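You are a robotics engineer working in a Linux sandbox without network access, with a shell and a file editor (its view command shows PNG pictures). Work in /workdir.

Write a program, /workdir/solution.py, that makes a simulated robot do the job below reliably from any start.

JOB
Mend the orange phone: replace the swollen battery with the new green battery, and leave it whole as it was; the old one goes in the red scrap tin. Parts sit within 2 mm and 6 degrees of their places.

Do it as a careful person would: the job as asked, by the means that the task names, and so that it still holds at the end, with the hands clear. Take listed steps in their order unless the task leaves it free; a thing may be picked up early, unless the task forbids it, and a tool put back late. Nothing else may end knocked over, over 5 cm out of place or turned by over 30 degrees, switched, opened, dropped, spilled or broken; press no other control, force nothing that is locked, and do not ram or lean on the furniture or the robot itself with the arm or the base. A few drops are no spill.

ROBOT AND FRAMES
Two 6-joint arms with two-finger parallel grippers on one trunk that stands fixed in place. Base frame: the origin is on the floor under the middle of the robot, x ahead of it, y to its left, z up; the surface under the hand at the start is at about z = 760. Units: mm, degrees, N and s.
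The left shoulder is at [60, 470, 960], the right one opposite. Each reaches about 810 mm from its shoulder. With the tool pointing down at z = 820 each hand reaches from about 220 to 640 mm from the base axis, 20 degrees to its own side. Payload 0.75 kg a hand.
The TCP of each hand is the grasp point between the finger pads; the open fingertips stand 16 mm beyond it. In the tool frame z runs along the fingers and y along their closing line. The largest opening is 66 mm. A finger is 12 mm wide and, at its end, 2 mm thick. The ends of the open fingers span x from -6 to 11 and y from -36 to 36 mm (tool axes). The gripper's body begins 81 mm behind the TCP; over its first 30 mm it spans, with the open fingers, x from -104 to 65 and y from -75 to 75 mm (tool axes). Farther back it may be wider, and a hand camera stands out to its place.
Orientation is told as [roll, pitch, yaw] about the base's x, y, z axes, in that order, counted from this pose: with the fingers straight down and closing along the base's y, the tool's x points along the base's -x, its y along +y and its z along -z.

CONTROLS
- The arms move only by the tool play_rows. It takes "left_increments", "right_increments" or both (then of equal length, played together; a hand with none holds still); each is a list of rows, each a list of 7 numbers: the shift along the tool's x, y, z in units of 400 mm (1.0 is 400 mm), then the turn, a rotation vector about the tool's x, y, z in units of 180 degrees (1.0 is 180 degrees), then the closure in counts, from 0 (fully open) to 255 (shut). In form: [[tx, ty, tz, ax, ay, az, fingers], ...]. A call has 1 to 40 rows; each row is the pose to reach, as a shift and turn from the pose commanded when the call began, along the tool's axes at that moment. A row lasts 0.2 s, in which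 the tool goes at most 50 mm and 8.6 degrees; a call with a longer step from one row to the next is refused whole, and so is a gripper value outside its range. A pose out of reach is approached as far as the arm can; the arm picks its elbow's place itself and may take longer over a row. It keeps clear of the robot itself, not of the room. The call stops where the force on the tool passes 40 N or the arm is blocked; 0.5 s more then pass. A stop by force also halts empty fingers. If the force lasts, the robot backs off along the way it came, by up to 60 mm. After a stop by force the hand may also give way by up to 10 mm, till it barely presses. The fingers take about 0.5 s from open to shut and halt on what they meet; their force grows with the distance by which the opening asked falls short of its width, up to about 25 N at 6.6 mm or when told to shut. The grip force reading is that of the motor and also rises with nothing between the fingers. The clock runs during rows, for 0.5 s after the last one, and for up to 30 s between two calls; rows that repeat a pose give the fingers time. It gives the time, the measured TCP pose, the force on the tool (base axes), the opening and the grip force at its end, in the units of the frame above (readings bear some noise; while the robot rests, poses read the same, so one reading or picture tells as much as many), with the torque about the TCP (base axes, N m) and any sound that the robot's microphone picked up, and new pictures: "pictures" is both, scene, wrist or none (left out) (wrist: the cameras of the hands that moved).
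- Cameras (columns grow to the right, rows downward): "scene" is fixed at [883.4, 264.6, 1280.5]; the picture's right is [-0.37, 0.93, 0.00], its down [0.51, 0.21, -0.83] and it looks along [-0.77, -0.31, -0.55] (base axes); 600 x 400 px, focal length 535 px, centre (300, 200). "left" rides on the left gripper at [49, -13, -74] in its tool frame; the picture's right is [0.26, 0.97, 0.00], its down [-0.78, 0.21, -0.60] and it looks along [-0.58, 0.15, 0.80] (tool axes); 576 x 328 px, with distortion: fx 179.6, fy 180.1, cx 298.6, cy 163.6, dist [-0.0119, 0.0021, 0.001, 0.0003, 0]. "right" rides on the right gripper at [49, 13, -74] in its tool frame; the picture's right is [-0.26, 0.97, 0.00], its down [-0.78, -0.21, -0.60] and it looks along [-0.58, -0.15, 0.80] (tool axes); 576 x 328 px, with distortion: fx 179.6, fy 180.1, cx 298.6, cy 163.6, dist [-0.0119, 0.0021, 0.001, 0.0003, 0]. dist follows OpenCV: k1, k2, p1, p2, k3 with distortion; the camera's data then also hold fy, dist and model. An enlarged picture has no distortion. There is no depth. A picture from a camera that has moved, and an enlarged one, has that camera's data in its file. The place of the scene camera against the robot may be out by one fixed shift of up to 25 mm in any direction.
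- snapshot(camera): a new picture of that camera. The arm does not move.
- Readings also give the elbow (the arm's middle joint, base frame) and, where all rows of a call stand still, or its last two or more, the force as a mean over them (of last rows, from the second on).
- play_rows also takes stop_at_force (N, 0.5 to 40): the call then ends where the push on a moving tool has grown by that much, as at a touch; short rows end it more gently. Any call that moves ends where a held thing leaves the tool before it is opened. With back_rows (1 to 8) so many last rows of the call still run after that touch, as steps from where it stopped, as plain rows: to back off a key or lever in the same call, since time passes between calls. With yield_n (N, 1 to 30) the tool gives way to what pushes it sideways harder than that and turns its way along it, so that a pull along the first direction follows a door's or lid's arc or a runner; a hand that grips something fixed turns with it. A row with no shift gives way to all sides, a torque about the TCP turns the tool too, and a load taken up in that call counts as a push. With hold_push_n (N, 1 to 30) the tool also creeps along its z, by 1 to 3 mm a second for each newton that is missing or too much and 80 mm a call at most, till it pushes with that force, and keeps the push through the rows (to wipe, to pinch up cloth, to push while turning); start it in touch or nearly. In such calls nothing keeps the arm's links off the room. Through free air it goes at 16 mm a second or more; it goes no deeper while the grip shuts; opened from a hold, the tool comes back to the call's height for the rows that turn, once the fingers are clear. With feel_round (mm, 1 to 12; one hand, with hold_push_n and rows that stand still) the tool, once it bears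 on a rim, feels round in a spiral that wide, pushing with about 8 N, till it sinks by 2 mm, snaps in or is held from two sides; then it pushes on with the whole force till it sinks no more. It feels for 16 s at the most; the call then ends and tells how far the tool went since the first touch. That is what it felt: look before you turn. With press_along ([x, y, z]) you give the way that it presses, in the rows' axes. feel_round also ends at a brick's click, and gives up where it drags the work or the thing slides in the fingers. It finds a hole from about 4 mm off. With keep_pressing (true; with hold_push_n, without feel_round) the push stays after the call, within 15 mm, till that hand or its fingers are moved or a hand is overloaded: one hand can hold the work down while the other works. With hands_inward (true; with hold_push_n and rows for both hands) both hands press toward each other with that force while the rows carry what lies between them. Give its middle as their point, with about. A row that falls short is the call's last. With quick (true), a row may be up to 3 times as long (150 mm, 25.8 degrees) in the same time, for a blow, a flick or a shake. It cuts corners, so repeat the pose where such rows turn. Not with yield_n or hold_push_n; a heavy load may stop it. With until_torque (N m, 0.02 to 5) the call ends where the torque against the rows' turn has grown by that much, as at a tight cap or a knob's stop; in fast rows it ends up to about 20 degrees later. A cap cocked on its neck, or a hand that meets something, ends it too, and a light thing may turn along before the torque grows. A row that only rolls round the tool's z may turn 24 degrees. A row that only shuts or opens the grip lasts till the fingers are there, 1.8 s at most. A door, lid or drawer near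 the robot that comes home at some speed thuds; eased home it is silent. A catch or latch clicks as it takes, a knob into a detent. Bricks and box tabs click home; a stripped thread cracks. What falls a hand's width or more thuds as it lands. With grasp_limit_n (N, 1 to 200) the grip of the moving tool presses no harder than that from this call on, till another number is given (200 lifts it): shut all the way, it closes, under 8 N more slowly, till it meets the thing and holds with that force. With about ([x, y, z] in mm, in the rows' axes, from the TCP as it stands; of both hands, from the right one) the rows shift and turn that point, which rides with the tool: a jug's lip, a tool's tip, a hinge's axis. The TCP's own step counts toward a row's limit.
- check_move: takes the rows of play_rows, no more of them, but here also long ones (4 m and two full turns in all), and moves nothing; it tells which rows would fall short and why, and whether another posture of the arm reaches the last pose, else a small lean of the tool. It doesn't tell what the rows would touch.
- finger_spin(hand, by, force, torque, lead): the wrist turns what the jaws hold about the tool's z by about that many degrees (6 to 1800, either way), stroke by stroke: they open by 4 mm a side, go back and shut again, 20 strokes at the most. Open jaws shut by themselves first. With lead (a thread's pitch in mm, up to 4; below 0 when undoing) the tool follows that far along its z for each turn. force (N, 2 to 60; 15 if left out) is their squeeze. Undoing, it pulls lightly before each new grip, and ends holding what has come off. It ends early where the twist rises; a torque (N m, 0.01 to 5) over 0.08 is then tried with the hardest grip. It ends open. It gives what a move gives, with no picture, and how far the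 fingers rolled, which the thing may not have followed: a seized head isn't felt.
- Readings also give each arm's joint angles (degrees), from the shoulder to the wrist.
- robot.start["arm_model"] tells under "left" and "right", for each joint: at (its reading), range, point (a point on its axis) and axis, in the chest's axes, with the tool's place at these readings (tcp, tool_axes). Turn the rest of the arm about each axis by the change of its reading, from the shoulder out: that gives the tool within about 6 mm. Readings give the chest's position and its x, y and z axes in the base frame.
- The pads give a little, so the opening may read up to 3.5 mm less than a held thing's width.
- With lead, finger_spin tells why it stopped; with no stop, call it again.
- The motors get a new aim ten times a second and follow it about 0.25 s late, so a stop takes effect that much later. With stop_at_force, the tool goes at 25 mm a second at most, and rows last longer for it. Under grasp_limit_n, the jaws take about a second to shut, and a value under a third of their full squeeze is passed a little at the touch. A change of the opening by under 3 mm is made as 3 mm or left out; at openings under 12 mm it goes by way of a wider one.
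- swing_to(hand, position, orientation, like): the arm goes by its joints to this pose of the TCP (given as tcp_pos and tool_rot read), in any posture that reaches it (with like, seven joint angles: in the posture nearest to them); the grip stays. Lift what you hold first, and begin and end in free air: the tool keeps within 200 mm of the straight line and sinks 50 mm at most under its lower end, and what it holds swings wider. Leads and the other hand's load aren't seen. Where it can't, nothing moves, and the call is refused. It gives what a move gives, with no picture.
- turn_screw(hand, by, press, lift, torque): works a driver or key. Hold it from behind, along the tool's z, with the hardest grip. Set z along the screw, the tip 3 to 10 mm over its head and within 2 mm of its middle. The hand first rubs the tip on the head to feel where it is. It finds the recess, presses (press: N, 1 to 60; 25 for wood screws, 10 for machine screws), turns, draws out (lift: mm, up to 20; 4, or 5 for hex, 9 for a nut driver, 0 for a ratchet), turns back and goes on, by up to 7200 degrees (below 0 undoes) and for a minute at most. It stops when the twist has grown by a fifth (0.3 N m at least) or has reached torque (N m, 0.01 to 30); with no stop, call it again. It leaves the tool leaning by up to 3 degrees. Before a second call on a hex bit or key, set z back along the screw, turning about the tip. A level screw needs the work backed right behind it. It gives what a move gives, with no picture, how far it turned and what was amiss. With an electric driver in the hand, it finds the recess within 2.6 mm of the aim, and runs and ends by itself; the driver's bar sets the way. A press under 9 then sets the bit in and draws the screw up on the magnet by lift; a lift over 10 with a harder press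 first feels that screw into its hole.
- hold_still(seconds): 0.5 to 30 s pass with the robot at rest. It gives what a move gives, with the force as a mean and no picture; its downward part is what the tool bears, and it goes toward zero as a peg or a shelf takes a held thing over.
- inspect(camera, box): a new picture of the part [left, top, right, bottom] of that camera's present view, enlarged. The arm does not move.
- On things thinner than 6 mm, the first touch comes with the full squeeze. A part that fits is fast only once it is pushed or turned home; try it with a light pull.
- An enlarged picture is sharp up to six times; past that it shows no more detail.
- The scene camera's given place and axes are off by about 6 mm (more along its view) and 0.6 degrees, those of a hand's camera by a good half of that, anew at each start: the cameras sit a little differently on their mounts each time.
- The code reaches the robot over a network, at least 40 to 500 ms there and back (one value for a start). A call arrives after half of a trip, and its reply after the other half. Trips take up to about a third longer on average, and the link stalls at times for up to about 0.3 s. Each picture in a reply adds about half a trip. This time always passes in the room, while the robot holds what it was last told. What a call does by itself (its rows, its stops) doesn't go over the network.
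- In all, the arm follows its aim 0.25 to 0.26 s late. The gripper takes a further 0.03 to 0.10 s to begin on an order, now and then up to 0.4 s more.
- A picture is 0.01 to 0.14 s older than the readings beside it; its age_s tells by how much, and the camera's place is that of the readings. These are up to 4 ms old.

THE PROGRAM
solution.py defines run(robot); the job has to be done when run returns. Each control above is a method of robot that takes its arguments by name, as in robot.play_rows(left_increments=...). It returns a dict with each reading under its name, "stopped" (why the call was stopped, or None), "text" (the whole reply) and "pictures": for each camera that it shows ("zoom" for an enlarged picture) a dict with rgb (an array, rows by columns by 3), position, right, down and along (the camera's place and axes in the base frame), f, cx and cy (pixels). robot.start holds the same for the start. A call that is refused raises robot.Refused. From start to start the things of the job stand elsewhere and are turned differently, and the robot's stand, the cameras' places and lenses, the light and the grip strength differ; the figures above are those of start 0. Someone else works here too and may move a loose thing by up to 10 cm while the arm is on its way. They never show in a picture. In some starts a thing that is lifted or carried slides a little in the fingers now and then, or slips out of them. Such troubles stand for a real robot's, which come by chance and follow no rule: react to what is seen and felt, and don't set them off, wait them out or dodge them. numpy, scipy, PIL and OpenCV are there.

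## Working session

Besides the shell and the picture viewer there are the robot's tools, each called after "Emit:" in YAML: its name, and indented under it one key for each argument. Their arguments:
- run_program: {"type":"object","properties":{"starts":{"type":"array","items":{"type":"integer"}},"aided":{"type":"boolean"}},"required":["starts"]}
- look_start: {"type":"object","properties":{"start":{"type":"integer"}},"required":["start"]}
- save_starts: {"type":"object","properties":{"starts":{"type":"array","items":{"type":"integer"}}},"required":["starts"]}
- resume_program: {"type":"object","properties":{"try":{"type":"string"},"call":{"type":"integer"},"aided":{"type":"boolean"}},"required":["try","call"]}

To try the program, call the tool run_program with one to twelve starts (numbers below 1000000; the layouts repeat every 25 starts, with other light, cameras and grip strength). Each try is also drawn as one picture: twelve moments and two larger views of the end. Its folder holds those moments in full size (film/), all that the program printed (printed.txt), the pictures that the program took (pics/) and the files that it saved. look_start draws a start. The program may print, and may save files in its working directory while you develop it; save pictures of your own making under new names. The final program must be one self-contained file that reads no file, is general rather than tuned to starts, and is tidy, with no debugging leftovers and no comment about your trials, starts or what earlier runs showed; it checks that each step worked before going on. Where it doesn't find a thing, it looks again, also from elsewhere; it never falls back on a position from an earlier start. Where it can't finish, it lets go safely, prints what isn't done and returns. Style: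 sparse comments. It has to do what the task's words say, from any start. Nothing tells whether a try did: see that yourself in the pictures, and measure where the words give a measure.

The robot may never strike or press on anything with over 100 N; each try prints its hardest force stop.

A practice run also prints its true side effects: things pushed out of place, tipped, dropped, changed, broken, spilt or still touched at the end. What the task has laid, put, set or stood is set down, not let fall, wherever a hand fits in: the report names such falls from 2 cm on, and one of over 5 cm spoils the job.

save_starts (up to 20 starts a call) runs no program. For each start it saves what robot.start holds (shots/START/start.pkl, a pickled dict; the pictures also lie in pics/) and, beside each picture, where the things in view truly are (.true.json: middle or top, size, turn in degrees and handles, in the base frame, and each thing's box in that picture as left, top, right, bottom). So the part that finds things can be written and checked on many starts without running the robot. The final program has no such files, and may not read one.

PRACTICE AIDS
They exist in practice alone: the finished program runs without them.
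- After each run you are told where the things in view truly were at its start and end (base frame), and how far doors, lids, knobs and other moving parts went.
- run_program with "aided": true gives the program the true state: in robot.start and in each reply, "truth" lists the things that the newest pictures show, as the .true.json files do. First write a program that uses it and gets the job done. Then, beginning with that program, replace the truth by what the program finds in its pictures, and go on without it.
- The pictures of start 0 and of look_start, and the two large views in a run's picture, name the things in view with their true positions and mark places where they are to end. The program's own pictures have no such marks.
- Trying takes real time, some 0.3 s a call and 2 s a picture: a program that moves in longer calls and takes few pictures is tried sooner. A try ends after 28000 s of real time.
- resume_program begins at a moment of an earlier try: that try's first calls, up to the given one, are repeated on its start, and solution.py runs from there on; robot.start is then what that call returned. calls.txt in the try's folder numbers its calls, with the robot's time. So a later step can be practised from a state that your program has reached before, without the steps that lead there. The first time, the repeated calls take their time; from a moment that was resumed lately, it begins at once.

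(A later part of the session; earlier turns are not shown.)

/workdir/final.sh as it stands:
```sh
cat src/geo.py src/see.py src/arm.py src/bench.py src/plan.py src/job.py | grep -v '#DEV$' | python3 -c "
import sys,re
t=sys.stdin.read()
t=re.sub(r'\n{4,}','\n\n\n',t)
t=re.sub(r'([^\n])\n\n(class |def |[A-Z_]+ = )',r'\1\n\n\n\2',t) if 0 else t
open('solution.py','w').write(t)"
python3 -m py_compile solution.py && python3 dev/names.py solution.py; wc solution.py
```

Emit:
run_program:
  starts: [121,122,123,124,125,126,127,128,129,130]

```text
start 121: the program ran to its end; ended at 431 s after 301 calls; force stops 0; side effects: none; picture: runs/052_start121/film.png
truly, at the start (base frame, mm): orange phone middle [339.0, 81.0, 767.0], turned -77.0 degrees; new green battery middle [319.0, -72.0, 779.0], turned -94.0 degrees; orange battery door middle [324.0, 78.0, 772.0], turned -77.0 degrees; red scrap tin top [461.0, 185.0, 764.0], turned -89.0 degrees; battery rest middle [319.0, -72.0, 768.0], turned -94.0 degrees; flat screwdriver middle [612.0, -74.0, 765.0], turned 4.0 degrees; star screwdriver middle [612.0, -102.0, 765.0], turned 1.0 degrees; cross-head screwdriver middle [612.0, -130.0, 765.0], turned -2.0 degrees; plastic pry tool middle [610.0, -35.0, 762.0], turned 2.0 degrees; red scrap tin middle [461.0, 185.0, 771.0], turned -89.0 degrees; cleaning brush middle [620.0, -195.0, 768.0], turned 0.0 degrees; scrap circuit board middle [613.0, 155.0, 765.0], turned -87.0 degrees; small steel dish middle [650.0, -275.0, 774.0], turned -90.0 degrees; scrap tray middle [610.0, 210.0, 775.0], turned -87.0 degrees; scrap circuit board middle [610.0, 211.0, 765.0], turned -87.0 degrees
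truly, at the end (base frame, mm): orange phone middle [337.0, 83.0, 767.0], turned -77.0 degrees; orange battery door middle [322.0, 80.0, 772.0], turned -77.0 degrees; swollen battery middle [463.0, 186.0, 767.0], turned 121.0 degrees; red scrap tin top [462.0, 185.0, 764.0], turned -89.0 degrees; red scrap tin middle [462.0, 185.0, 771.0], turned -89.0 degrees; battery rest middle [319.0, -72.0, 768.0], turned -94.0 degrees; scrap tray middle [610.0, 210.0, 775.0], turned -87.0 degrees; scrap circuit board middle [610.0, 211.0, 765.0], turned -87.0 degrees; scrap circuit board middle [607.0, 267.0, 765.0], turned -87.0 degrees; scrap circuit board middle [613.0, 155.0, 765.0], turned -87.0 degrees; cleaning brush middle [620.0, -195.0, 768.0], turned 0.0 degrees; cross-head screwdriver middle [612.0, -130.0, 765.0], turned -2.0 degrees; black test lead plug middle [595.0, -474.0, 797.0], turned -90.0 degrees; star screwdriver middle [612.0, -102.0, 765.0], turned 1.0 degrees; small steel dish middle [650.0, -275.0, 774.0], turned -90.0 degrees; flat screwdriver middle [612.0, -74.0, 765.0], turned 4.0 degrees
truly, parts that move: multimeter dial turns from 0 (shut) to 100 (open) degrees: 0 at the start, 0 to 0 on the way, 0 at the end
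Trouble: the door lies elsewhere
Done.

start 122: the program ran to its end; ended at 453 s after 296 calls; force stops 0; side effects: none; picture: runs/052_start122/film.png
truly, at the start (base frame, mm): orange phone middle [314.0, 23.0, 767.0], turned -89.0 degrees; new green battery middle [426.0, -74.0, 779.0], turned -91.0 degrees; orange battery door middle [299.0, 22.0, 772.0], turned -89.0 degrees; red scrap tin top [324.0, 136.0, 764.0], turned 31.0 degrees; battery rest middle [426.0, -74.0, 768.0], turned -91.0 degrees; red scrap tin middle [324.0, 136.0, 771.0], turned 31.0 degrees; cross-head screwdriver middle [562.0, -130.0, 765.0], turned -2.0 degrees; star screwdriver middle [562.0, -102.0, 765.0], turned 1.0 degrees; flat screwdriver middle [562.0, -74.0, 765.0], turned 4.0 degrees; cleaning brush middle [570.0, -195.0, 768.0], turned 0.0 degrees; plastic pry tool middle [560.0, -35.0, 762.0], turned 2.0 degrees; scrap tray middle [560.0, 210.0, 775.0], turned -87.0 degrees; scrap circuit board middle [560.0, 211.0, 765.0], turned -87.0 degrees; scrap circuit board middle [563.0, 155.0, 765.0], turned -87.0 degrees; scrap circuit board middle [557.0, 267.0, 765.0], turned -87.0 degrees; small steel dish middle [600.0, -275.0, 774.0], turned -90.0 degrees
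truly, at the end (base frame, mm): orange phone middle [314.0, 24.0, 767.0], turned -89.0 degrees; orange battery door middle [299.0, 24.0, 772.0], turned -88.0 degrees; swollen battery middle [324.0, 134.0, 767.0], turned 122.0 degrees; red scrap tin top [325.0, 136.0, 764.0], turned 31.0 degrees; red scrap tin middle [325.0, 136.0, 771.0], turned 31.0 degrees; battery rest middle [426.0, -74.0, 768.0], turned -91.0 degrees; scrap circuit board middle [557.0, 267.0, 765.0], turned -87.0 degrees; scrap tray middle [560.0, 210.0, 775.0], turned -87.0 degrees; cleaning brush middle [570.0, -195.0, 768.0], turned 0.0 degrees; scrap circuit board middle [560.0, 211.0, 765.0], turned -87.0 degrees; black test lead plug middle [545.0, -474.0, 797.0], turned -90.0 degrees; scrap circuit board middle [563.0, 155.0, 765.0], turned -87.0 degrees; small steel dish middle [600.0, -275.0, 774.0], turned -90.0 degrees; star screwdriver middle [562.0, -102.0, 765.0], turned 1.0 degrees; flat screwdriver middle [562.0, -74.0, 765.0], turned 4.0 degrees; black test lead middle [610.0, -382.0, 765.0]
truly, parts that move: kitchen scale tare button slides from 0 (shut) to 2 (open) mm: -0 at the start, -0 to -0 on the way, -0 at the end
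Done.

start 123: the program ran to its end; ended at 389 s after 325 calls; force stops 0; side effects: none; picture: runs/052_start123/film.png
truly, at the start (base frame, mm): orange phone middle [454.0, 95.0, 767.0], turned -79.0 degrees; new green battery middle [479.0, -75.0, 779.0], turned -75.0 degrees; orange battery door middle [439.0, 92.0, 772.0], turned -79.0 degrees; red scrap tin top [456.0, 226.0, 764.0], turned -96.0 degrees; battery rest middle [479.0, -75.0, 768.0], turned -75.0 degrees; red scrap tin middle [456.0, 226.0, 771.0], turned -96.0 degrees
truly, at the end (base frame, mm): orange phone middle [456.0, 92.0, 767.0], turned -79.0 degrees; orange battery door middle [441.0, 89.0, 772.0], turned -79.0 degrees; swollen battery middle [460.0, 222.0, 767.0], turned 114.0 degrees; red scrap tin top [456.0, 226.0, 764.0], turned -96.0 degrees; red scrap tin middle [456.0, 226.0, 771.0], turned -96.0 degrees; battery rest middle [479.0, -75.0, 768.0], turned -75.0 degrees
truly, parts that move: kitchen scale tare button slides from 0 (shut) to 2 (open) mm: -0 at the start, -0 to -0 on the way, -0 at the end
Done.

start 124: the program ran to its end; ended at 370 s after 256 calls; force stops 0; side effects: none; picture: runs/052_start124/film.png
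truly, at the start (base frame, mm): orange phone middle [350.0, -36.0, 767.0], turned -90.0 degrees; new green battery middle [488.0, 155.0, 779.0], turned -86.0 degrees; orange battery door middle [335.0, -36.0, 772.0], turned -90.0 degrees; red scrap tin top [361.0, 151.0, 764.0], turned -170.0 degrees; red scrap tin middle [361.0, 151.0, 771.0], turned -170.0 degrees; battery rest middle [488.0, 155.0, 768.0], turned -86.0 degrees; scrap circuit board middle [613.0, 255.0, 765.0], turned -87.0 degrees; scrap tray middle [610.0, 310.0, 775.0], turned -87.0 degrees; scrap circuit board middle [610.0, 311.0, 765.0], turned -87.0 degrees; plastic pry tool middle [610.0, 65.0, 762.0], turned 2.0 degrees; scrap circuit board middle [607.0, 367.0, 765.0], turned -87.0 degrees; cross-head screwdriver middle [612.0, -30.0, 765.0], turned -2.0 degrees; star screwdriver middle [612.0, -2.0, 765.0], turned 1.0 degrees; cleaning brush middle [620.0, -95.0, 768.0], turned 0.0 degrees; small steel dish middle [650.0, -175.0, 774.0], turned -90.0 degrees
truly, at the end (base frame, mm): orange phone middle [349.0, -44.0, 767.0], turned -90.0 degrees; new green battery middle [339.0, -44.0, 769.0], turned -90.0 degrees; orange battery door middle [334.0, -44.0, 772.0], turned -90.0 degrees; swollen battery middle [362.0, 151.0, 767.0], turned 101.0 degrees; red scrap tin top [361.0, 151.0, 764.0], turned -170.0 degrees; red scrap tin middle [361.0, 151.0, 771.0], turned -170.0 degrees; battery rest middle [488.0, 155.0, 768.0], turned -86.0 degrees; black test lead plug middle [595.0, -374.0, 797.0], turned -90.0 degrees; red test lead plug middle [595.0, -406.0, 797.0], turned -90.0 degrees; scrap tray middle [610.0, 310.0, 775.0], turned -87.0 degrees; scrap circuit board middle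 [610.0, 311.0, 765.0], turned -87.0 degrees; scrap circuit board middle [613.0, 255.0, 765.0], turned -87.0 degrees; scrap circuit board middle [607.0, 367.0, 765.0], turned -87.0 degrees; multimeter dial middle [648.0, -390.0, 794.0], turned to 0.0 degrees (shut 0.0, open 100.0); black test lead middle [660.0, -282.0, 765.0]; multimeter middle [650.0, -390.0, 775.0], turned -90.0 degrees
truly, parts that move: multimeter dial turns from 0 (shut) to 100 (open) degrees: 0 at the start, 0 to 0 on the way, 0 at the end
Done.

start 125: the program ran to its end; ended at 386 s after 328 calls; force stops 0; side effects: none; picture: runs/052_start125/film.png
truly, at the start (base frame, mm): orange phone middle [422.0, 54.0, 767.0], turned -109.0 degrees; new green battery middle [419.0, -75.0, 779.0], turned -59.0 degrees; orange battery door middle [408.0, 59.0, 772.0], turned -109.0 degrees; red scrap tin top [437.0, 191.0, 764.0], turned -97.0 degrees; battery rest middle [419.0, -75.0, 768.0], turned -59.0 degrees; red scrap tin middle [437.0, 191.0, 771.0], turned -97.0 degrees; star screwdriver middle [612.0, -102.0, 765.0], turned 1.0 degrees; flat screwdriver middle [612.0, -74.0, 765.0], turned 4.0 degrees; cross-head screwdriver middle [612.0, -130.0, 765.0], turned -2.0 degrees; scrap tray middle [610.0, 210.0, 775.0], turned -87.0 degrees
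truly, at the end (base frame, mm): orange phone middle [424.0, 54.0, 767.0], turned -109.0 degrees; orange battery door middle [410.0, 59.0, 771.0], turned -108.0 degrees; swollen battery middle [436.0, 189.0, 767.0], turned 113.0 degrees; red scrap tin top [437.0, 190.0, 764.0], turned -97.0 degrees; red scrap tin middle [437.0, 190.0, 771.0], turned -97.0 degrees; battery rest middle [419.0, -75.0, 768.0], turned -59.0 degrees; scrap tray middle [610.0, 210.0, 775.0], turned -87.0 degrees; scrap circuit board middle [610.0, 211.0, 765.0], turned -87.0 degrees; scrap circuit board middle [607.0, 267.0, 765.0], turned -87.0 degrees; scrap circuit board middle [613.0, 155.0, 765.0], turned -87.0 degrees; cross-head screwdriver middle [612.0, -130.0, 765.0], turned -2.0 degrees; cleaning brush middle [620.0, -195.0, 768.0], turned 0.0 degrees; star screwdriver middle [612.0, -102.0, 765.0], turned 1.0 degrees; flat screwdriver middle [612.0, -74.0, 765.0], turned 4.0 degrees
truly, parts that move: kitchen scale tare button slides from 0 (shut) to 2 (open) mm: -0 at the start, -0 to -0 on the way, -0 at the end
Done.

start 126: the program ran to its end; ended at 406 s after 320 calls; force stops 0; side effects: none; picture: runs/052_start126/film.png
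truly, at the start (base frame, mm): orange phone middle [401.0, 51.0, 767.0], turned -93.0 degrees; new green battery middle [378.0, -91.0, 779.0], turned -107.0 degrees; orange battery door middle [386.0, 52.0, 772.0], turned -93.0 degrees; red scrap tin top [416.0, 177.0, 764.0], turned 42.0 degrees; battery rest middle [378.0, -91.0, 768.0], turned -107.0 degrees; red scrap tin middle [416.0, 177.0, 771.0], turned 42.0 degrees; scrap circuit board middle [657.0, 267.0, 765.0], turned -87.0 degrees; scrap tray middle [660.0, 210.0, 775.0], turned -87.0 degrees; scrap circuit board middle [660.0, 211.0, 765.0], turned -87.0 degrees; scrap circuit board middle [663.0, 155.0, 765.0], turned -87.0 degrees; star screwdriver middle [662.0, -102.0, 765.0], turned 1.0 degrees; cross-head screwdriver middle [662.0, -130.0, 765.0], turned -2.0 degrees; flat screwdriver middle [662.0, -74.0, 765.0], turned 4.0 degrees; cleaning brush middle [670.0, -195.0, 768.0], turned 0.0 degrees; plastic pry tool middle [660.0, -35.0, 762.0], turned 2.0 degrees
truly, at the end (base frame, mm): orange phone middle [402.0, 49.0, 767.0], turned -94.0 degrees; orange battery door middle [387.0, 50.0, 772.0], turned -93.0 degrees; swollen battery middle [416.0, 176.0, 767.0], turned 103.0 degrees; red scrap tin top [416.0, 176.0, 764.0], turned 42.0 degrees; red scrap tin middle [416.0, 176.0, 771.0], turned 42.0 degrees; battery rest middle [378.0, -91.0, 768.0], turned -107.0 degrees; scrap tray middle [660.0, 210.0, 775.0], turned -87.0 degrees; scrap circuit board middle [660.0, 211.0, 765.0], turned -87.0 degrees; cleaning brush middle [670.0, -195.0, 768.0], turned 0.0 degrees; cross-head screwdriver middle [662.0, -130.0, 765.0], turned -2.0 degrees; scrap circuit board middle [663.0,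 155.0, 765.0], turned -87.0 degrees; black test lead plug middle [645.0, -474.0, 797.0], turned -90.0 degrees; star screwdriver middle [662.0, -102.0, 765.0], turned 1.0 degrees; flat screwdriver middle [662.0, -74.0, 765.0], turned 4.0 degrees
truly, parts that move: kitchen scale tare button slides from 0 (shut) to 2 (open) mm: -0 at the start, -0 to -0 on the way, -0 at the end
Trouble: stopped in row 5 (left hand): the held thing left the tool; the commanded pose is now the measured one
Done.

start 127: the program ran to its end; ended at 361 s after 276 calls; force stops 0; side effects: none; picture: runs/052_start127/film.png
truly, at the start (base frame, mm): orange phone middle [379.0, 154.0, 767.0], turned -57.0 degrees; new green battery middle [327.0, 46.0, 779.0], turned -109.0 degrees; orange battery door middle [367.0, 146.0, 772.0], turned -57.0 degrees; red scrap tin top [391.0, 320.0, 764.0], turned -116.0 degrees; battery rest middle [327.0, 46.0, 768.0], turned -109.0 degrees; red scrap tin middle [391.0, 320.0, 771.0], turned -116.0 degrees; star screwdriver middle [612.0, -2.0, 765.0], turned 1.0 degrees; flat screwdriver middle [612.0, 26.0, 765.0], turned 4.0 degrees; cross-head screwdriver middle [612.0, -30.0, 765.0], turned -2.0 degrees; plastic pry tool middle [610.0, 65.0, 762.0], turned 2.0 degrees; cleaning brush middle [620.0, -95.0, 768.0], turned 0.0 degrees; scrap circuit board middle [607.0, 367.0, 765.0], turned -87.0 degrees; scrap tray middle [610.0, 310.0, 775.0], turned -87.0 degrees; scrap circuit board middle [610.0, 311.0, 765.0], turned -87.0 degrees; small steel dish middle [650.0, -175.0, 774.0], turned -90.0 degrees; scrap circuit board middle [613.0, 255.0, 765.0], turned -87.0 degrees
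truly, at the end (base frame, mm): orange phone middle [381.0, 150.0, 767.0], turned -57.0 degrees; orange battery door middle [369.0, 142.0, 772.0], turned -58.0 degrees; swollen battery middle [391.0, 320.0, 767.0], turned 95.0 degrees; red scrap tin top [391.0, 320.0, 764.0], turned -116.0 degrees; red scrap tin middle [391.0, 320.0, 771.0], turned -116.0 degrees; battery rest middle [327.0, 46.0, 768.0], turned -109.0 degrees; scrap tray middle [610.0, 310.0, 775.0], turned -87.0 degrees; scrap circuit board middle [610.0, 311.0, 765.0], turned -87.0 degrees; scrap circuit board middle [613.0, 255.0, 765.0], turned -87.0 degrees; scrap circuit board middle [607.0, 367.0, 765.0], turned -87.0 degrees; black test lead plug middle [595.0, -374.0, 797.0], turned -90.0 degrees; cleaning brush middle [620.0, -95.0, 768.0], turned 0.0 degrees; red test lead plug middle [595.0, -406.0, 797.0], turned -90.0 degrees; small steel dish middle [650.0, -175.0, 774.0], turned -90.0 degrees; black test lead middle [660.0, -282.0, 765.0]; multimeter dial middle [648.0, -390.0, 794.0], turned to 0.0 degrees (shut 0.0, open 100.0)
truly, parts that move: kitchen scale tare button slides from 0 (shut) to 2 (open) mm: -0 at the start, -0 to -0 on the way, -0 at the end; multimeter dial turns from 0 (shut) to 100 (open) degrees: 0 at the start, 0 to 0 on the way, 0 at the end
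Done.

start 128: the program ran to its end; ended at 403 s after 341 calls; force stops 0; side effects: none; picture: runs/052_start128/film.png
truly, at the start (base frame, mm): orange phone middle [378.0, -152.0, 767.0], turned -83.0 degrees; new green battery middle [411.0, -50.0, 779.0], turned -75.0 degrees; orange battery door middle [363.0, -154.0, 772.0], turned -83.0 degrees; red scrap tin top [451.0, 126.0, 764.0], turned -44.0 degrees; red scrap tin middle [451.0, 126.0, 771.0], turned -44.0 degrees; battery rest middle [411.0, -50.0, 768.0], turned -75.0 degrees; cleaning brush middle [670.0, -195.0, 768.0], turned 0.0 degrees; black test lead plug middle [645.0, -474.0, 797.0], turned -90.0 degrees; small steel dish middle [700.0, -275.0, 774.0], turned -90.0 degrees; black test lead middle [710.0, -382.0, 765.0]; multimeter dial middle [698.0, -490.0, 794.0], turned to 0.0 degrees (shut 0.0, open 100.0); multimeter middle [700.0, -490.0, 775.0], turned -90.0 degrees; black test probe middle [736.0, -424.0, 766.0], turned 0.0 degrees; lid middle [830.0, -275.0, 878.0], turned -90.0 degrees; loudspeaker middle [770.0, -230.0, 762.0], turned -90.0 degrees; plastic pry tool middle [660.0, -35.0, 762.0], turned 2.0 degrees
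truly, at the end (base frame, mm): orange phone middle [380.0, -151.0, 767.0], turned -83.0 degrees; new green battery middle [370.0, -152.0, 769.0], turned -83.0 degrees; orange battery door middle [365.0, -153.0, 772.0], turned -82.0 degrees; swollen battery middle [452.0, 127.0, 767.0], turned 136.0 degrees; red scrap tin top [451.0, 126.0, 764.0], turned -44.0 degrees; red scrap tin middle [451.0, 126.0, 771.0], turned -44.0 degrees; battery rest middle [411.0, -50.0, 768.0], turned -75.0 degrees; scrap tray middle [660.0, 210.0, 775.0], turned -87.0 degrees; scrap circuit board middle [660.0, 211.0, 765.0], turned -87.0 degrees; cleaning brush middle [670.0, -195.0, 768.0], turned 0.0 degrees; cross-head screwdriver middle [662.0, -130.0, 765.0], turned -2.0 degrees; black test lead plug middle [645.0, -474.0, 797.0], turned -90.0 degrees; scrap circuit board middle [663.0, 155.0, 765.0], turned -87.0 degrees; red test lead plug middle [645.0, -506.0, 797.0], turned -90.0 degrees
truly, parts that move: multimeter dial turns from 0 (shut) to 100 (open) degrees: 0 at the start, 0 to 0 on the way, 0 at the end
Trouble: stopped in row 6 (right hand): the held thing left the tool; the commanded pose is now the measured one
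Trouble: stopped in row 6 (right hand): the held thing left the tool; the commanded pose is now the measured one
Done.

start 129: the program ran to its end; ended at 357 s after 304 calls; force stops 0; side effects: none; picture: runs/052_start129/film.png
truly, at the start (base frame, mm): orange phone middle [425.0, 42.0, 767.0], turned -72.0 degrees; new green battery middle [408.0, -69.0, 779.0], turned -75.0 degrees; orange battery door middle [410.0, 37.0, 772.0], turned -72.0 degrees; red scrap tin top [464.0, 205.0, 764.0], turned -100.0 degrees; red scrap tin middle [464.0, 205.0, 771.0], turned -100.0 degrees; battery rest middle [408.0, -69.0, 768.0], turned -75.0 degrees; scrap tray middle [610.0, 210.0, 775.0], turned -87.0 degrees; scrap circuit board middle [610.0, 211.0, 765.0], turned -87.0 degrees; scrap circuit board middle [607.0, 267.0, 765.0], turned -87.0 degrees; scrap circuit board middle [613.0, 155.0, 765.0], turned -87.0 degrees; flat screwdriver middle [612.0, -74.0, 765.0], turned 4.0 degrees; star screwdriver middle [612.0, -102.0, 765.0], turned 1.0 degrees; cross-head screwdriver middle [612.0, -130.0, 765.0], turned -2.0 degrees; plastic pry tool middle [610.0, -35.0, 762.0], turned 2.0 degrees; cleaning brush middle [620.0, -195.0, 768.0], turned 0.0 degrees; small steel dish middle [650.0, -275.0, 774.0], turned -90.0 degrees
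truly, at the end (base frame, mm): orange phone middle [427.0, 41.0, 767.0], turned -72.0 degrees; orange battery door middle [413.0, 37.0, 772.0], turned -72.0 degrees; swollen battery middle [466.0, 206.0, 767.0], turned 110.0 degrees; red scrap tin top [464.0, 205.0, 764.0], turned -100.0 degrees; red scrap tin middle [464.0, 205.0, 771.0], turned -100.0 degrees; battery rest middle [408.0, -69.0, 768.0], turned -75.0 degrees; scrap circuit board middle [607.0, 267.0, 765.0], turned -87.0 degrees; cross-head screwdriver middle [612.0, -130.0, 765.0], turned -2.0 degrees; cleaning brush middle [620.0, -195.0, 768.0], turned 0.0 degrees; scrap tray middle [610.0, 210.0, 775.0], turned -87.0 degrees; scrap circuit board middle [610.0, 211.0, 765.0], turned -87.0 degrees; star screwdriver middle [612.0, -102.0, 765.0], turned 1.0 degrees; flat screwdriver middle [612.0, -74.0, 765.0], turned 4.0 degrees; scrap circuit board middle [613.0, 155.0, 765.0], turned -87.0 degrees; small steel dish middle [650.0, -275.0, 774.0], turned -90.0 degrees; plastic pry tool middle [610.0, -35.0, 762.0], turned 2.0 degrees
truly, parts that move: kitchen scale tare button slides from 0 (shut) to 2 (open) mm: -0 at the start, -0 to -0 on the way, -0 at the end
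Done.

start 130: the program ran to its end; ended at 380 s after 289 calls; force stops 0; side effects: none; picture: runs/052_start130/film.png
truly, at the start (base frame, mm): orange phone middle [435.0, 28.0, 767.0], turned -78.0 degrees; new green battery middle [402.0, -73.0, 779.0], turned -110.0 degrees; orange battery door middle [420.0, 25.0, 772.0], turned -78.0 degrees; red scrap tin top [409.0, 131.0, 764.0], turned 7.0 degrees; red scrap tin middle [409.0, 131.0, 771.0], turned 7.0 degrees; battery rest middle [402.0, -73.0, 768.0], turned -110.0 degrees; scrap circuit board middle [613.0, 155.0, 765.0], turned -87.0 degrees; scrap tray middle [610.0, 210.0, 775.0], turned -87.0 degrees; scrap circuit board middle [610.0, 211.0, 765.0], turned -87.0 degrees; scrap circuit board middle [607.0, 267.0, 765.0], turned -87.0 degrees; plastic pry tool middle [610.0, -35.0, 762.0], turned 2.0 degrees; flat screwdriver middle [612.0, -74.0, 765.0], turned 4.0 degrees; star screwdriver middle [612.0, -102.0, 765.0], turned 1.0 degrees; cross-head screwdriver middle [612.0, -130.0, 765.0], turned -2.0 degrees
truly, at the end (base frame, mm): orange phone middle [437.0, 26.0, 767.0], turned -78.0 degrees; orange battery door middle [422.0, 23.0, 772.0], turned -78.0 degrees; swollen battery middle [411.0, 131.0, 767.0], turned 97.0 degrees; red scrap tin top [409.0, 131.0, 764.0], turned 7.0 degrees; red scrap tin middle [409.0, 131.0, 771.0], turned 7.0 degrees; battery rest middle [402.0, -73.0, 768.0], turned -110.0 degrees; scrap circuit board middle [607.0, 267.0, 765.0], turned -87.0 degrees; scrap tray middle [610.0, 210.0, 775.0], turned -87.0 degrees; scrap circuit board middle [610.0, 211.0, 765.0], turned -87.0 degrees; cleaning brush middle [620.0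, -195.0, 768.0], turned 0.0 degrees; cross-head screwdriver middle [612.0, -130.0, 765.0], turned -2.0 degrees; scrap circuit board middle [613.0, 155.0, 765.0], turned -87.0 degrees; star screwdriver middle [612.0, -102.0, 765.0], turned 1.0 degrees; black test lead plug middle [595.0, -474.0, 797.0], turned -90.0 degrees; small steel dish middle [650.0, -275.0, 774.0], turned -90.0 degrees; flat screwdriver middle [612.0, -74.0, 765.0], turned 4.0 degrees
truly, parts that move: kitchen scale tare button slides from 0 (shut) to 2 (open) mm: -0 at the start, -0 to -0 on the way, -0 at the end
Done.
```

View /workdir/runs/052_start128/film.png

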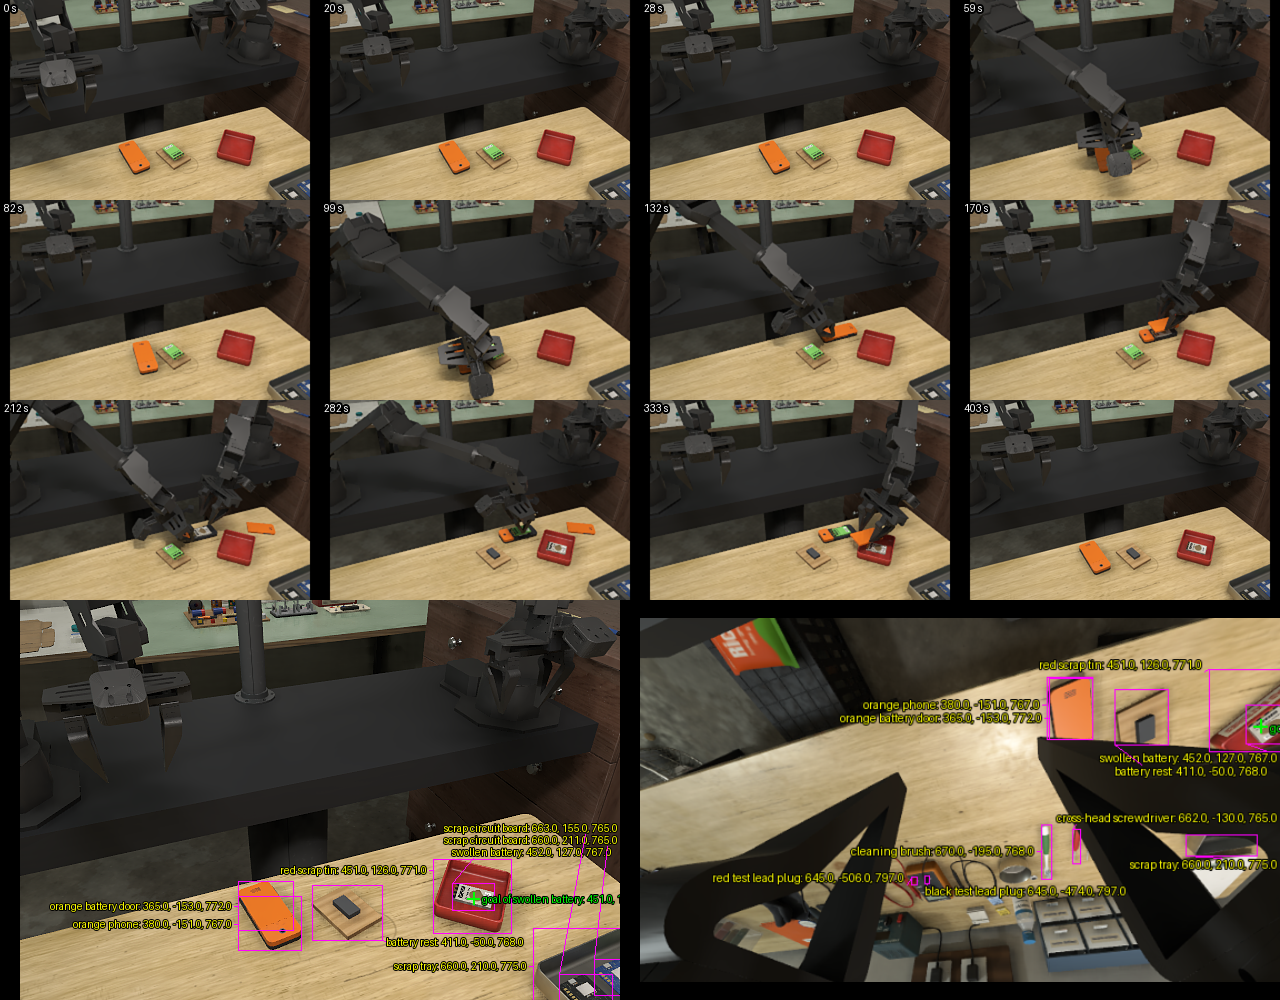

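```bash
cd /workdir; ls runs/052_start128 runs/052_start128/film; ls runs/052_start128/pics | tail -6; grep -n "heard\|left the tool" runs/052_start12[68]/calls.txt | cut -c1-250 | head -30; head -5 runs/052_start128/calls.txt | cut -c1-200
```

```text
runs/052_start128:
calls.txt
film
film.png
pics
printed.txt
solution.py

runs/052_start128/film:
00_0s.png
01_20s.png
02_28s.png
03_59s.png
04_82s.png
05_99s.png
06_132s.png
07_170s.png
08_212s.png
09_282s.png
10_333s.png
11_403s.png
367_zoom.json
367_zoom.png
376_right.json
376_right.png
377_zoom.json
377_zoom.png
1 4.9 s play_rows
2 6.8 s play_rows
3 8.7 s play_rows
4 8.8 s inspect
5 12.1 s play_rows
```

```bash
cd /workdir && cp -r src src_v052; grep -n -A22 "def draw_clear" src_v046/job.py; grep -n "draw_clear" src_v046/*.py; grep -n "DROPPED\|Trouble\|fetch\|narrowed\|^==" runs/051_start113/log.txt | cut -c1-170 | tail -50
```

```text
200:    def draw_clear(s, part):
201-        """Draws a part away from what hems it in, with the fingertips pressed lightly on it."""
202-        hand = s.visit(part)
203-        goal = level(s.tin.T) if s.tin.covers(part.T) else s.site.near(part, part.T)
204-        shift = (goal - part.T)[:3, 3]
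205-        note('draw clear', shift)  #DEV
206-        s.touch(hand, part)
207-        pressed = raised(hand.T, -5)
208-        hand.travel(pressed, frame(p=shift) @ pressed, speed=4)
209-        note('drawn', hand.T[:3, 3], hand.force)  #DEV
210-        part.T = frame(p=shift) @ level(part.T)
211-        s.withdraw(hand)
212-        s.look(hand, part, 130)
213-        s.park(hand)
214-
215-    def fetch(s, thing, goals):
216-        """Takes a thing with a hand and a grip that get it to one of the goals, by way of the bench if need be."""
217-        if thing.upsets in (2, 4, 6) and thing.within is None and thing is not s.phone:
218-            thing.upsets += 1
219-            s.draw_clear(thing)
220-        if s.site.route(thing, thing.T, goals)[0] == np.inf:
221-            stop = s.site.stopover(thing, goals)
222-            hand = s.fetch(thing, [stop])
src_v046/job.py:200:    def draw_clear(s, part):
src_v046/job.py:219:            s.draw_clear(thing)
207:   narrowed 35.9
208:Trouble: the fingers do not get to the new battery
212:   fetch new battery left [ 0. 0. 3.3 0. -20. 0. ] 4.99
219:   narrowed 40.0
222:   narrowed 35.9
225:   narrowed 35.9
228:   narrowed 35.9
229:Trouble: the fingers do not get to the new battery
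232:   fetch new battery left [-14. 0. 1.6 0. 0. 0. ] 5.46
239:   narrowed 40.0
242:   narrowed 35.9
245:   narrowed 35.9
248:   narrowed 35.9
249:Trouble: the fingers do not get to the new battery
252:   fetch new battery left [ 0. 0. 3.3 0. 20. 180. ] 5.8
259:   narrowed 40.0
262:   narrowed 36.2
265:   narrowed 36.2
268:   narrowed 35.9
269:Trouble: the fingers do not get to the new battery
273:   fetch new battery left [-14. 0. 3.3 0. -20. 0. ] 6.21
280:   narrowed 40.0
283:   narrowed 36.2
286:   narrowed 36.2
289:   narrowed 36.2
290:Trouble: the fingers do not get to the new battery
293:   fetch new battery left [-14. 0. 3.3 0. 20. 180. ] 7.02
300:   narrowed 40.0
303:   narrowed 35.9
306:   narrowed 35.9
309:   narrowed 35.9
310:Trouble: the fingers do not get to the new battery
313:   fetch new battery right [12. 0. 3.3 0. 20. 0. ] 7.35
320:   narrowed 40.5
323:   narrowed 35.4
326:   narrowed 35.4
329:   narrowed 35.4
330:Trouble: the fingers do not get to the new battery
333:   fetch new battery left [-14. 0. 2.5 0. 10. 180. ] 7.76
340:   narrowed 40.0
343:   narrowed 35.9
346:   narrowed 35.9
349:   narrowed 35.9
350:Trouble: the fingers do not get to the new battery
354:   fetch new battery left [-14. 0. 4.1 0. 30. 180. ] 8.78
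361:   narrowed 40.2
364:   narrowed 36.2
367:   narrowed 36.2
370:   narrowed 36.2
371:Trouble: the fingers do not get to the new battery
```

```bash
cd /workdir && cat src/x10.py src/x9.py; cat dev/mj.py; ls runs/051_start113/*.pkl
```

```text
def run(robot):
    start = robot.start
    robot, job = load(robot, '046_start112', 'steptakedoor')
    robot.n = 130
    s = job
    L, R = s.hands
    L.skew, L.lift = pose(0, 0, 0, -1, -1.3, 0)[:3, :3], 0.73
    R.skew, R.lift = pose(0, 0, 0, -0.6, -1, 0)[:3, :3], -3.44
    for h in s.hands:
        h.update(start, None)
        h.asked = 0
    R.update(start, R.chain.fk(R.q - SAG - R.force @ R.chain.forward(R.q)[1][:3] * 0.18 / np.pi / STIFFNESS))
    s.phone.T = pose(317.8, 63.7, 760, yaw=-89.7)
    s.home = pose(420, 62, 760, yaw=24)
    take = s.take
    s.take = lambda *a: None
    s.site.roles = lambda T: (0, R, L)
    s.site.hindrance = lambda *a: 0
    play = Rig.play
    def watched(r, paths, hold=0):
        play(r, paths, hold)
        if r.catches < 0:
            VERBOSE[0] = True
            r.call('snapshot', camera='scene')
            robot.show()
    Rig.play = watched
    try:
        s.pull_out(s.door)
        s.put(s.door, s.site.aside(s.door))
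    except Trouble as t:
        print('Trouble', t)
        s.recover()
    robot.show()
    print('Done.')


def run(robot):
    robot = Counted(robot)
    job = Job(robot)
    for name, step in [('find the things', job.get_ready), ('take off the door', job.open_phone)]:
        begin(job, name)
        if not job.attempt(step):
            print('Not done')
            return
    job.park(job.visit(job.phone))
    robot.show()
    print('Done.')
import sys,cv2,numpy as np,glob,os
# usage: mj.py run cols globs...  (files in the run folder or its pics/)
run=sorted(glob.glob('/workdir/runs/'+sys.argv[1]+'*'))[-1]; cols=int(sys.argv[2])
fs=[]
for g in sys.argv[3:]:
    fs+=sorted(f for f in glob.glob(f'{run}/{g}*')+glob.glob(f'{run}/pics/{g}*')+glob.glob(f'{run}/film/{g}*') if f.endswith(('.png','.jpg')))
W=1500//cols; H=int(W*328/576)
rows=(len(fs)+cols-1)//cols
m=np.zeros((rows*H,cols*W,3),np.uint8)
for k,f in enumerate(fs):
    i=cv2.imread(f); z=min(W/i.shape[1],H/i.shape[0]); i=cv2.resize(i,(int(i.shape[1]*z),int(i.shape[0]*z)),interpolation=cv2.INTER_AREA)
    y,x=k//cols*H,k%cols*W
    m[y:y+i.shape[0],x:x+i.shape[1]]=i
    cv2.putText(m,os.path.basename(f)[:-4],(x+4,y+14),0,0.5,(0,255,255),1)
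cv2.imwrite('/workdir/pics/m.png',m); print(m.shape)
runs/051_start113/looks.pkl
runs/051_start113/stepfindthings.pkl
runs/051_start113/stepfitbattery.pkl
runs/051_start113/stepputtin.pkl
runs/051_start113/steptakedoor.pkl
```

```bash
cd /workdir && sed -n 150,232p runs/051_start113/log.txt | cut -c1-200; ls runs/051_start113/fit*_new_* | sed -n 1,30p | xargs -n1 basename | tr '\n' ' '; grep -n -B3 -A12 "draw clear" runs/05[0]_*/log.txt runs/04[6-9]_*/log.txt | grep "draw\|truth" | cut -c1-220 | head -40
```

```text
DROPPED new battery
Trouble: injected drop of the new battery
   at call 286 [('left', array([298.7, 219.8, 964.2]), 65.9, array([ 2.1, -1.9, -0.3])), ('right', array([420.8, -58.6, 798.2]), 0.0, array([ 1.1,  1.1, -1.5]))]
   truth: phone [337, -15, 767] y266 t0 | new [399, -80, 767] y-90 t10 | door [429, 53, 762] y270 t0 | old [447, 196, 767] y250 t0
   #293 scene new MOVED to [396.3 -78.5 761. 0.3 0.7 -87.3] from [420.2 -59.1 760. 0. 0. -71.7] 0
   fetch new battery right [ 0. 0. 3.3 0. 20. 0. ] 3.71
   #295 right wide new at [401. -74.8 760.1 0.1 0.2 -95.3] tip [ 3.7 -6. 48.9 -0. 20. 7.9] [[1.03, 0.91], [0.8, 0.45]]
   #296 right zoom new at [401.3 -74.9 761.4 10.9 3. -96.1] tip [ 1.4 2.9 48. -11.8 18.5 5.1] 0.97
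   right settled 2 [ 1.4 -1.6 -2.3] [-0.3 0.3 -0.1] F [-2. -2.2 2. ]
   #300 right zoom new at [400.2 -75.7 763.7 10.6 6.1 -95.7] tip [ 0.4 -1.4 6.8 0.1 16.5 0. ] 1.0
   right settled 3 [-0.3 -0.2 0.1] [-0. -0.1 0.3] F [1. 0.7 1.2]
   #304 right zoom new at [400.4 -76.9 763.8 10.5 5.7 -95.7] tip [-1.5 -0.6 3.3 0.2 20.4 0.3] 1.0
   #306 right zoom new at [400.6 -77.6 763.8 9.6 5.8 -95.9] tip [-1.5 0.1 3.3 1. 20.4 0.5] 1.0
   #309 right held new at [ 412. -62.3 797.2 0.8 0.6 -100.6] tip [-1.5 0.1 3. 0. 19.8 0. ] 0.94
   #309 right wide phone at [ 344.7 -0.3 759.8 1.2 1.8 -101. ] tip [45.2 78.8 40.4 -0.5 18.6 0.3] [[0.74, 0.94]]
   #310 right held new at [ 412. -62.3 797.1 0.8 1. -100.7] tip [-1.5 0.1 3.2 0. 19.5 0.2] 0.95
   #310 right zoom phone at [ 345. -0.4 759.9 1.2 1.7 -100.7] tip [45.7 78.3 40.1 -0.5 18.7 0. ] 0.94
DROPPED new battery
Trouble: injected drop of the new battery
   at call 315 [('left', array([298.6, 219.9, 964.2]), 65.9, array([ 2. , -2. , -0.4])), ('right', array([377.6, -16. , 799.9]), 0.0, array([-0.6, -1.1,  0.3]))]
   truth: phone [337, -15, 767] y266 t0 | new [380, -23, 763] y264 t0 | door [429, 53, 762] y270 t0 | old [447, 196, 767] y250 t0
   fetch new battery left [ 0. 0. 2.5 0. -10. 0. ] 4.13
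   #324 left wide new at [380. -19.7 758.1 -0.1 -0.2 -92.9] tip [-2.4 -3.6 47.2 0.1 -9. -7.9] [[1.03, 0.85], [0.7, 0.41]]
   #325 left zoom new at [380.3 -20.3 755.8 1. -0.5 -92.4] tip [-2.7 -3.1 49.5 -1. -8.9 -8.1] 0.9
   left settled 0 [-0.9 0.3 2.6] [ 0.6 -0.1 -0.2] F [ 0.8 -0.2 1.1]
   #327 left zoom new at [380.6 -20.1 755.9 -0.2 -0.2 -92.4] tip [-0.8 -0.2 13.8 1.2 -9.7 -0.5] 0.95
   left settled 1 [3.6 2.6 7.4] [-0.4 -0.6 0.1] F [ 0.3 0.5 13.4]
   #330 left zoom new at [381.9 -20.7 755.7 0.4 -0.6 -91. ] tip [ 3.2 1.2 10. -0.2 -10.6 -1.5] 0.93
   narrowed 40.0
   left settled 0 [3. 3.2 7.8] [-0.3 0. -1.6] F [ 0. 1.1 14.7]
   #334 left zoom new at [382. -20.5 756. 0.1 -0.4 -91.1] tip [ 3.3 3.2 9.9 0.7 -11. -0.8] 0.94
   narrowed 35.9
   left settled 1 [2.5 2.6 4.9] [-0.6 -0.6 -0.2] F [-0.9 0.7 10.8]
   #339 left zoom new at [381.8 -20.9 755.6 0.4 -0.5 -90.9] tip [ 2.1 2.9 7.7 0.3 -10.6 -0. ] 0.94
   narrowed 35.9
   left settled 0 [1.6 3.1 5.4] [-0.3 -0.4 -0. ] F [ 2.3 -1.5 12.5]
   #343 left zoom new at [381.9 -20.3 756. 0.4 -0.3 -90.9] tip [ 2.3 2.9 7.5 0.6 -10.6 -0.1] 0.96
   narrowed 35.9
Trouble: the fingers do not get to the new battery
   at call 345 [('left', array([385.6, -22.7, 765.1]), 35.9, array([-2.2,  2.9,  0.2])), ('right', array([ 299.7, -221.1,  966.1]), 65.6, array([ 2.3,  2.6, -0.1]))]
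   truth: phone [339, -20, 767] y266 t0 | new [381, -23, 763] y266 t0 | door [429, 53, 762] y270 t0 | old [447, 196, 767] y250 t0
   fetch new battery left [-14. 0. 2.5 0. -10. 0. ] 4.64
   #350 left wide new at [382.8 -22.5 755.8 0.5 0.7 -90.9] tip [-15.8 -1.5 44.9 -0.1 -10.6 -0.4] [[0.97, 0.79], [0.73, 0.47]]
   #351 left zoom new at [382.7 -20.8 756.3 0.5 -0.4 -90.9] tip [-13.3 -1.3 44.7 -0.1 -9.5 -0.3] 0.95
   left settled 0 [-1.6 -0.2 2.9] [ 0.6 0.2 -0.1] F [ 0.1 -0.5 1.8]
   #353 left zoom new at [382.6 -20.1 756. 0.7 0.1 -90.9] tip [-15. -0. 14.2 -0.4 -9.9 -0.1] 0.94
   left settled 1 [2.4 2.4 6.1] [-0.1 0.4 -0.1] F [ 0.3 1.7 10.2]
   #356 left zoom new at [384.9 -21.2 755.3 0.9 -0.4 -90.6] tip [-12.6 0.3 9.5 0.2 -10.3 -0.3] 0.74
   narrowed 40.0
   left settled 1 [2.1 1. 6.9] [-0.5 -0.2 -0.3] F [-2.3 2.9 15.7]
   #361 left zoom new at [384.6 -20.6 755.7 0.4 -0.2 -90.7] tip [-11.3 1.2 8.9 0.6 -10.6 -0.3] 0.85
   narrowed 35.9
   left settled 1 [2.5 2.2 6.9] [-0.6 -0.3 -0. ] F [-1.1 3.4 15.6]
   #366 left zoom new at [384.9 -20.8 756.3 0.5 -0. -90.6] tip [-11.7 2. 8.7 0.1 -11. -0. ] 0.81
   narrowed 35.9
   left settled 0 [2.4 2.4 6.1] [-0.5 -0.2 -0.1] F [-1.1 2.4 12.5]
   #370 left zoom new at [385.1 -21. 756.1 0.4 -0. -90.6] tip [-11.8 2.3 8.7 0.5 -10.8 -0.2] 0.79
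   narrowed 35.9
Trouble: the fingers do not get to the new battery
   at call 372 [('left', array([388.1,  -9. , 766.4]), 35.9, array([-2.8,  3.3,  0. ])), ('right', array([ 299.9, -221.2,  966. ]), 65.6, array([ 2. ,  2.5, -0.3]))]
   truth: phone [342, -24, 767] y266 t0 | new [383, -23, 763] y266 t0 | door [429, 53, 762] y270 t0 | old [447, 196, 767] y250 t0
   #375 scene phone MOVED to [344.3 -22.9 766.3 0.5 -0.8 -93.5] from [ 345. -0.4 759.9 1.2 1.7 -100.7] 0
   fetch new battery left [ 0. 0. 3.3 0. -20. 0. ] 4.99
   #377 left wide new at [386.3 -22.5 756.4 0.4 0.6 -90.5] tip [ -1.2 -1. 47.2 0.2 -20.1 -0.3] [[0.93, 0.78], [0.7, 0.43], [0.69, 0.42]]
   #378 left zoom new at [386.2 -21.1 756.2 -0. -0.9 -90.9] tip [ 1.4 -1.3 47.3 0.6 -18.7 -0.1] 0.83
   left settled 0 [-1.2 0.5 3. ] [ 0.3 -0.1 -0.1] F [0.8 0.1 0.9]
   #380 left zoom new at [386.6 -21.6 757.1 1.3 -0.1 -90.4] tip [ -1.8 0.4 13.3 -1.3 -20.5 -0.1] 0.78
   left settled 1 [0.9 3.7 6.3] [-0.5 0.4 0.1] F [ 0. 2.2 14.9]
   #383 left zoom new at [389.7 -21.6 756.7 0.2 -0.2 -90.3] tip [ 1. 0.5 10. 1.3 -20.8 -0. ] 0.76
   narrowed 40.0
   left settled 1 [2.4 1.1 6.4] [-0.7 -0.5 0.4] F [-3.5 4.4 13.7]
   #388 left zoom new at [390.2 -21.3 756.7 0.6 0.4 -89.9] tip [ 2.7 0.7 9.7 -0.1 -21.2 0.1] 0.78
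   narrowed 35.9
   left settled 0 [3.6 0.7 7. ] [-0.9 -0. 0.2] F [-0.9 1.9 12.1]
   #392 left zoom new at [392.3 -21.7 757.4 -0.2 -0.3 -90.3] tip [ 3.2 -1.5 9.5 1.1 -20.1 -0.1] 0.79
   narrowed 35.9
   left settled 1 [ 3.9 -0.5 5.9] [-0.5 -0.4 0. ] F [-5. 5.5 14.7]
   #397 left zoom new at [393.1 -22.1 757.3 -0.3 -0.4 -90.1] tip [ 3.6 -1.4 9.2 0.2 -20.4 -0.3] 0.73
   narrowed 35.9
Trouble: the fingers do not get to the new battery
   at call 399 [('left', array([392.7, -26. , 767.9]), 35.9, array([-2.6,  2.7,  0.4])), ('right', array([ 299.9, -221.2,  966. ]), 65.6, array([ 2.3,  2. , -0.1]))]
   truth: phone [349, -31, 767] y266 t0 | new [390, -24, 763] y266 t0 | door [429, 53, 762] y270 t0 | old [447, 196, 767] y250 t0
   fetch new battery left [-14. 0. 1.6 0. 0. 0. ] 5.46
fit268_new_wide.jpg fit269_new_zoom.jpg fit272_new_zoom.jpg fit279_new_zoom.jpg fit281_new_zoom.jpg fit295_new_wide.jpg fit296_new_zoom.jpg fit300_new_zoom.jpg fit304_new_zoom.jpg fit306_new_zoom.jpg fit309_new_held.jpg fit310_new_held.jpg fit324_new_wide.jpg fit325_new_zoom.jpg fit327_new_zoom.jpg fit330_new_zoom.jpg fit334_new_zoom.jpg fit339_new_zoom.jpg fit343_new_zoom.jpg fit350_new_wide.jpg fit351_new_zoom.jpg fit353_new_zoom.jpg fit356_new_zoom.jpg fit361_new_zoom.jpg fit366_new_zoom.jpg fit370_new_zoom.jpg fit377_new_wide.jpg fit378_new_zoom.jpg fit380_new_zoom.jpg fit383_new_zoom.jpg runs/046_start111/log.txt-203-   truth: phone [333, -29, 767] y-80 t0 | new [332, -20, 769] y-81 t0 | door [385, -31, 767] y-80 t6 | old [387, 178, 767] y214 t0
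runs/046_start111/log.txt:206:   draw clear [10. 30. -5.9]
runs/046_start111/log.txt-209-   drawn [404.8 -5.8 769.4] [-3.8 -8.2 12. ]
runs/046_start113/log.txt-126-   truth: phone [343, -20, 767] y267 t0 | new [458, -59, 779] y22 t0 | door [371, -44, 771] y-89 t21 | old [343, -10, 769] y267 t0
runs/046_start113/log.txt:129:   draw clear [50. 70. -7.]
runs/046_start113/log.txt-132-   drawn [422.7 34.4 760.3] [-5.3 -7.7 2.5]
runs/046_start113/log.txt-136-   truth: phone [342, -19, 767] y268 t0 | new [458, -59, 779] y22 t0 | door [376, -38, 770] y-89 t18 | old [343, -9, 769] y268 t0
runs/046_start113/log.txt-149-   truth: phone [342, -19, 767] y268 t0 | new [458, -58, 779] y21 t0 | door [376, -38, 770] y-89 t18 | old [343, -9, 769] y268 t0
runs/046_start113/log.txt:152:   draw clear [30. 60. -7.3]
runs/046_start113/log.txt-155-   drawn [413.7 24. 763.9] [ 3.6 -3.2 -1.9]
runs/046_start113/log.txt-167-   truth: phone [342, -14, 767] y270 t0 | new [459, -58, 779] y21 t0 | door [379, -30, 769] y-87 t18 | old [342, -4, 769] y270 t0
runs/046_start113/log.txt:170:   draw clear [30. 50. -6.1]
runs/046_start113/log.txt-173-   drawn [419.3 22.7 765.1] [ 3.6 -3.1 -2.7]
runs/046_start114/log.txt-118-   truth: phone [371, 50, 767] y-81 t0 | new [377, -21, 772] y-50 t18 | door [457, 63, 762] y-81 t0 | old [460, 209, 767] y199 t0
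runs/046_start114/log.txt:121:   draw clear [-50. 0. -1.9]
runs/046_start114/log.txt-124-   drawn [330.2 -22.3 767.9] [ 2.8 3.5 -1.1]
runs/046_start114/log.txt-128-   truth: phone [372, 56, 767] y-84 t0 | new [365, -21, 770] y-32 t27 | door [457, 63, 762] y-81 t0 | old [460, 209, 767] y199 t0
runs/046_start114/log.txt-188-   truth: phone [373, 56, 767] y-85 t0 | new [372, 66, 769] y-85 t0 | door [504, 80, 762] y-84 t0 | old [460, 209, 767] y199 t0
runs/046_start114/log.txt:191:   draw clear [-10. 0. -0.7]
runs/046_start114/log.txt-194-   drawn [500. 83.2 767.6] [ 4.5 -2.3 1.3]
runs/046_start114/log.txt-225-   truth: phone [373, 56, 767] y-85 t0 | new [372, 66, 769] y-85 t0 | door [408, 74, 770] y-76 t17 | old [460, 209, 767] y199 t0
runs/046_start114/log.txt:228:   draw clear [ 40. -10. -7.7]
runs/046_start114/log.txt-231-   drawn [448.6 67.5 761.8] [-4.3 2.8 2.3]
runs/046_start114/log.txt-245-   truth: phone [373, 56, 767] y-86 t0 | new [372, 66, 769] y-85 t0 | door [412, 73, 769] y-76 t17 | old [460, 209, 767] y199 t0
runs/046_start114/log.txt:248:   draw clear [30. 0. -7.3]
runs/046_start114/log.txt-251-   drawn [445.3 74.8 763.1] [0. 1.1 1.3]
runs/046_start116/log.txt-59-   truth: phone [410, 36, 767] y258 t1 | new [444, -80, 779] y10 t0 | door [466, 57, 762] y257 t0 | old [412, 45, 769] y258 t1
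runs/046_start116/log.txt:62:   draw clear [10. 0. 0.1]
runs/046_start116/log.txt-65-   drawn [475.7 52.4 768.2] [-5.1 2.3 6.9]
runs/046_start116/log.txt-215-   truth: phone [407, 34, 767] y259 t0 | new [409, 44, 769] y259 t0 | door [454, 40, 769] y261 t14 | old [524, 203, 767] y236 t0
runs/046_start116/log.txt:218:   draw clear [20. 0. -7.4]
runs/046_start116/log.txt-221-   drawn [472.7 31.8 769.2] [-5.7 0.9 10.1]
```

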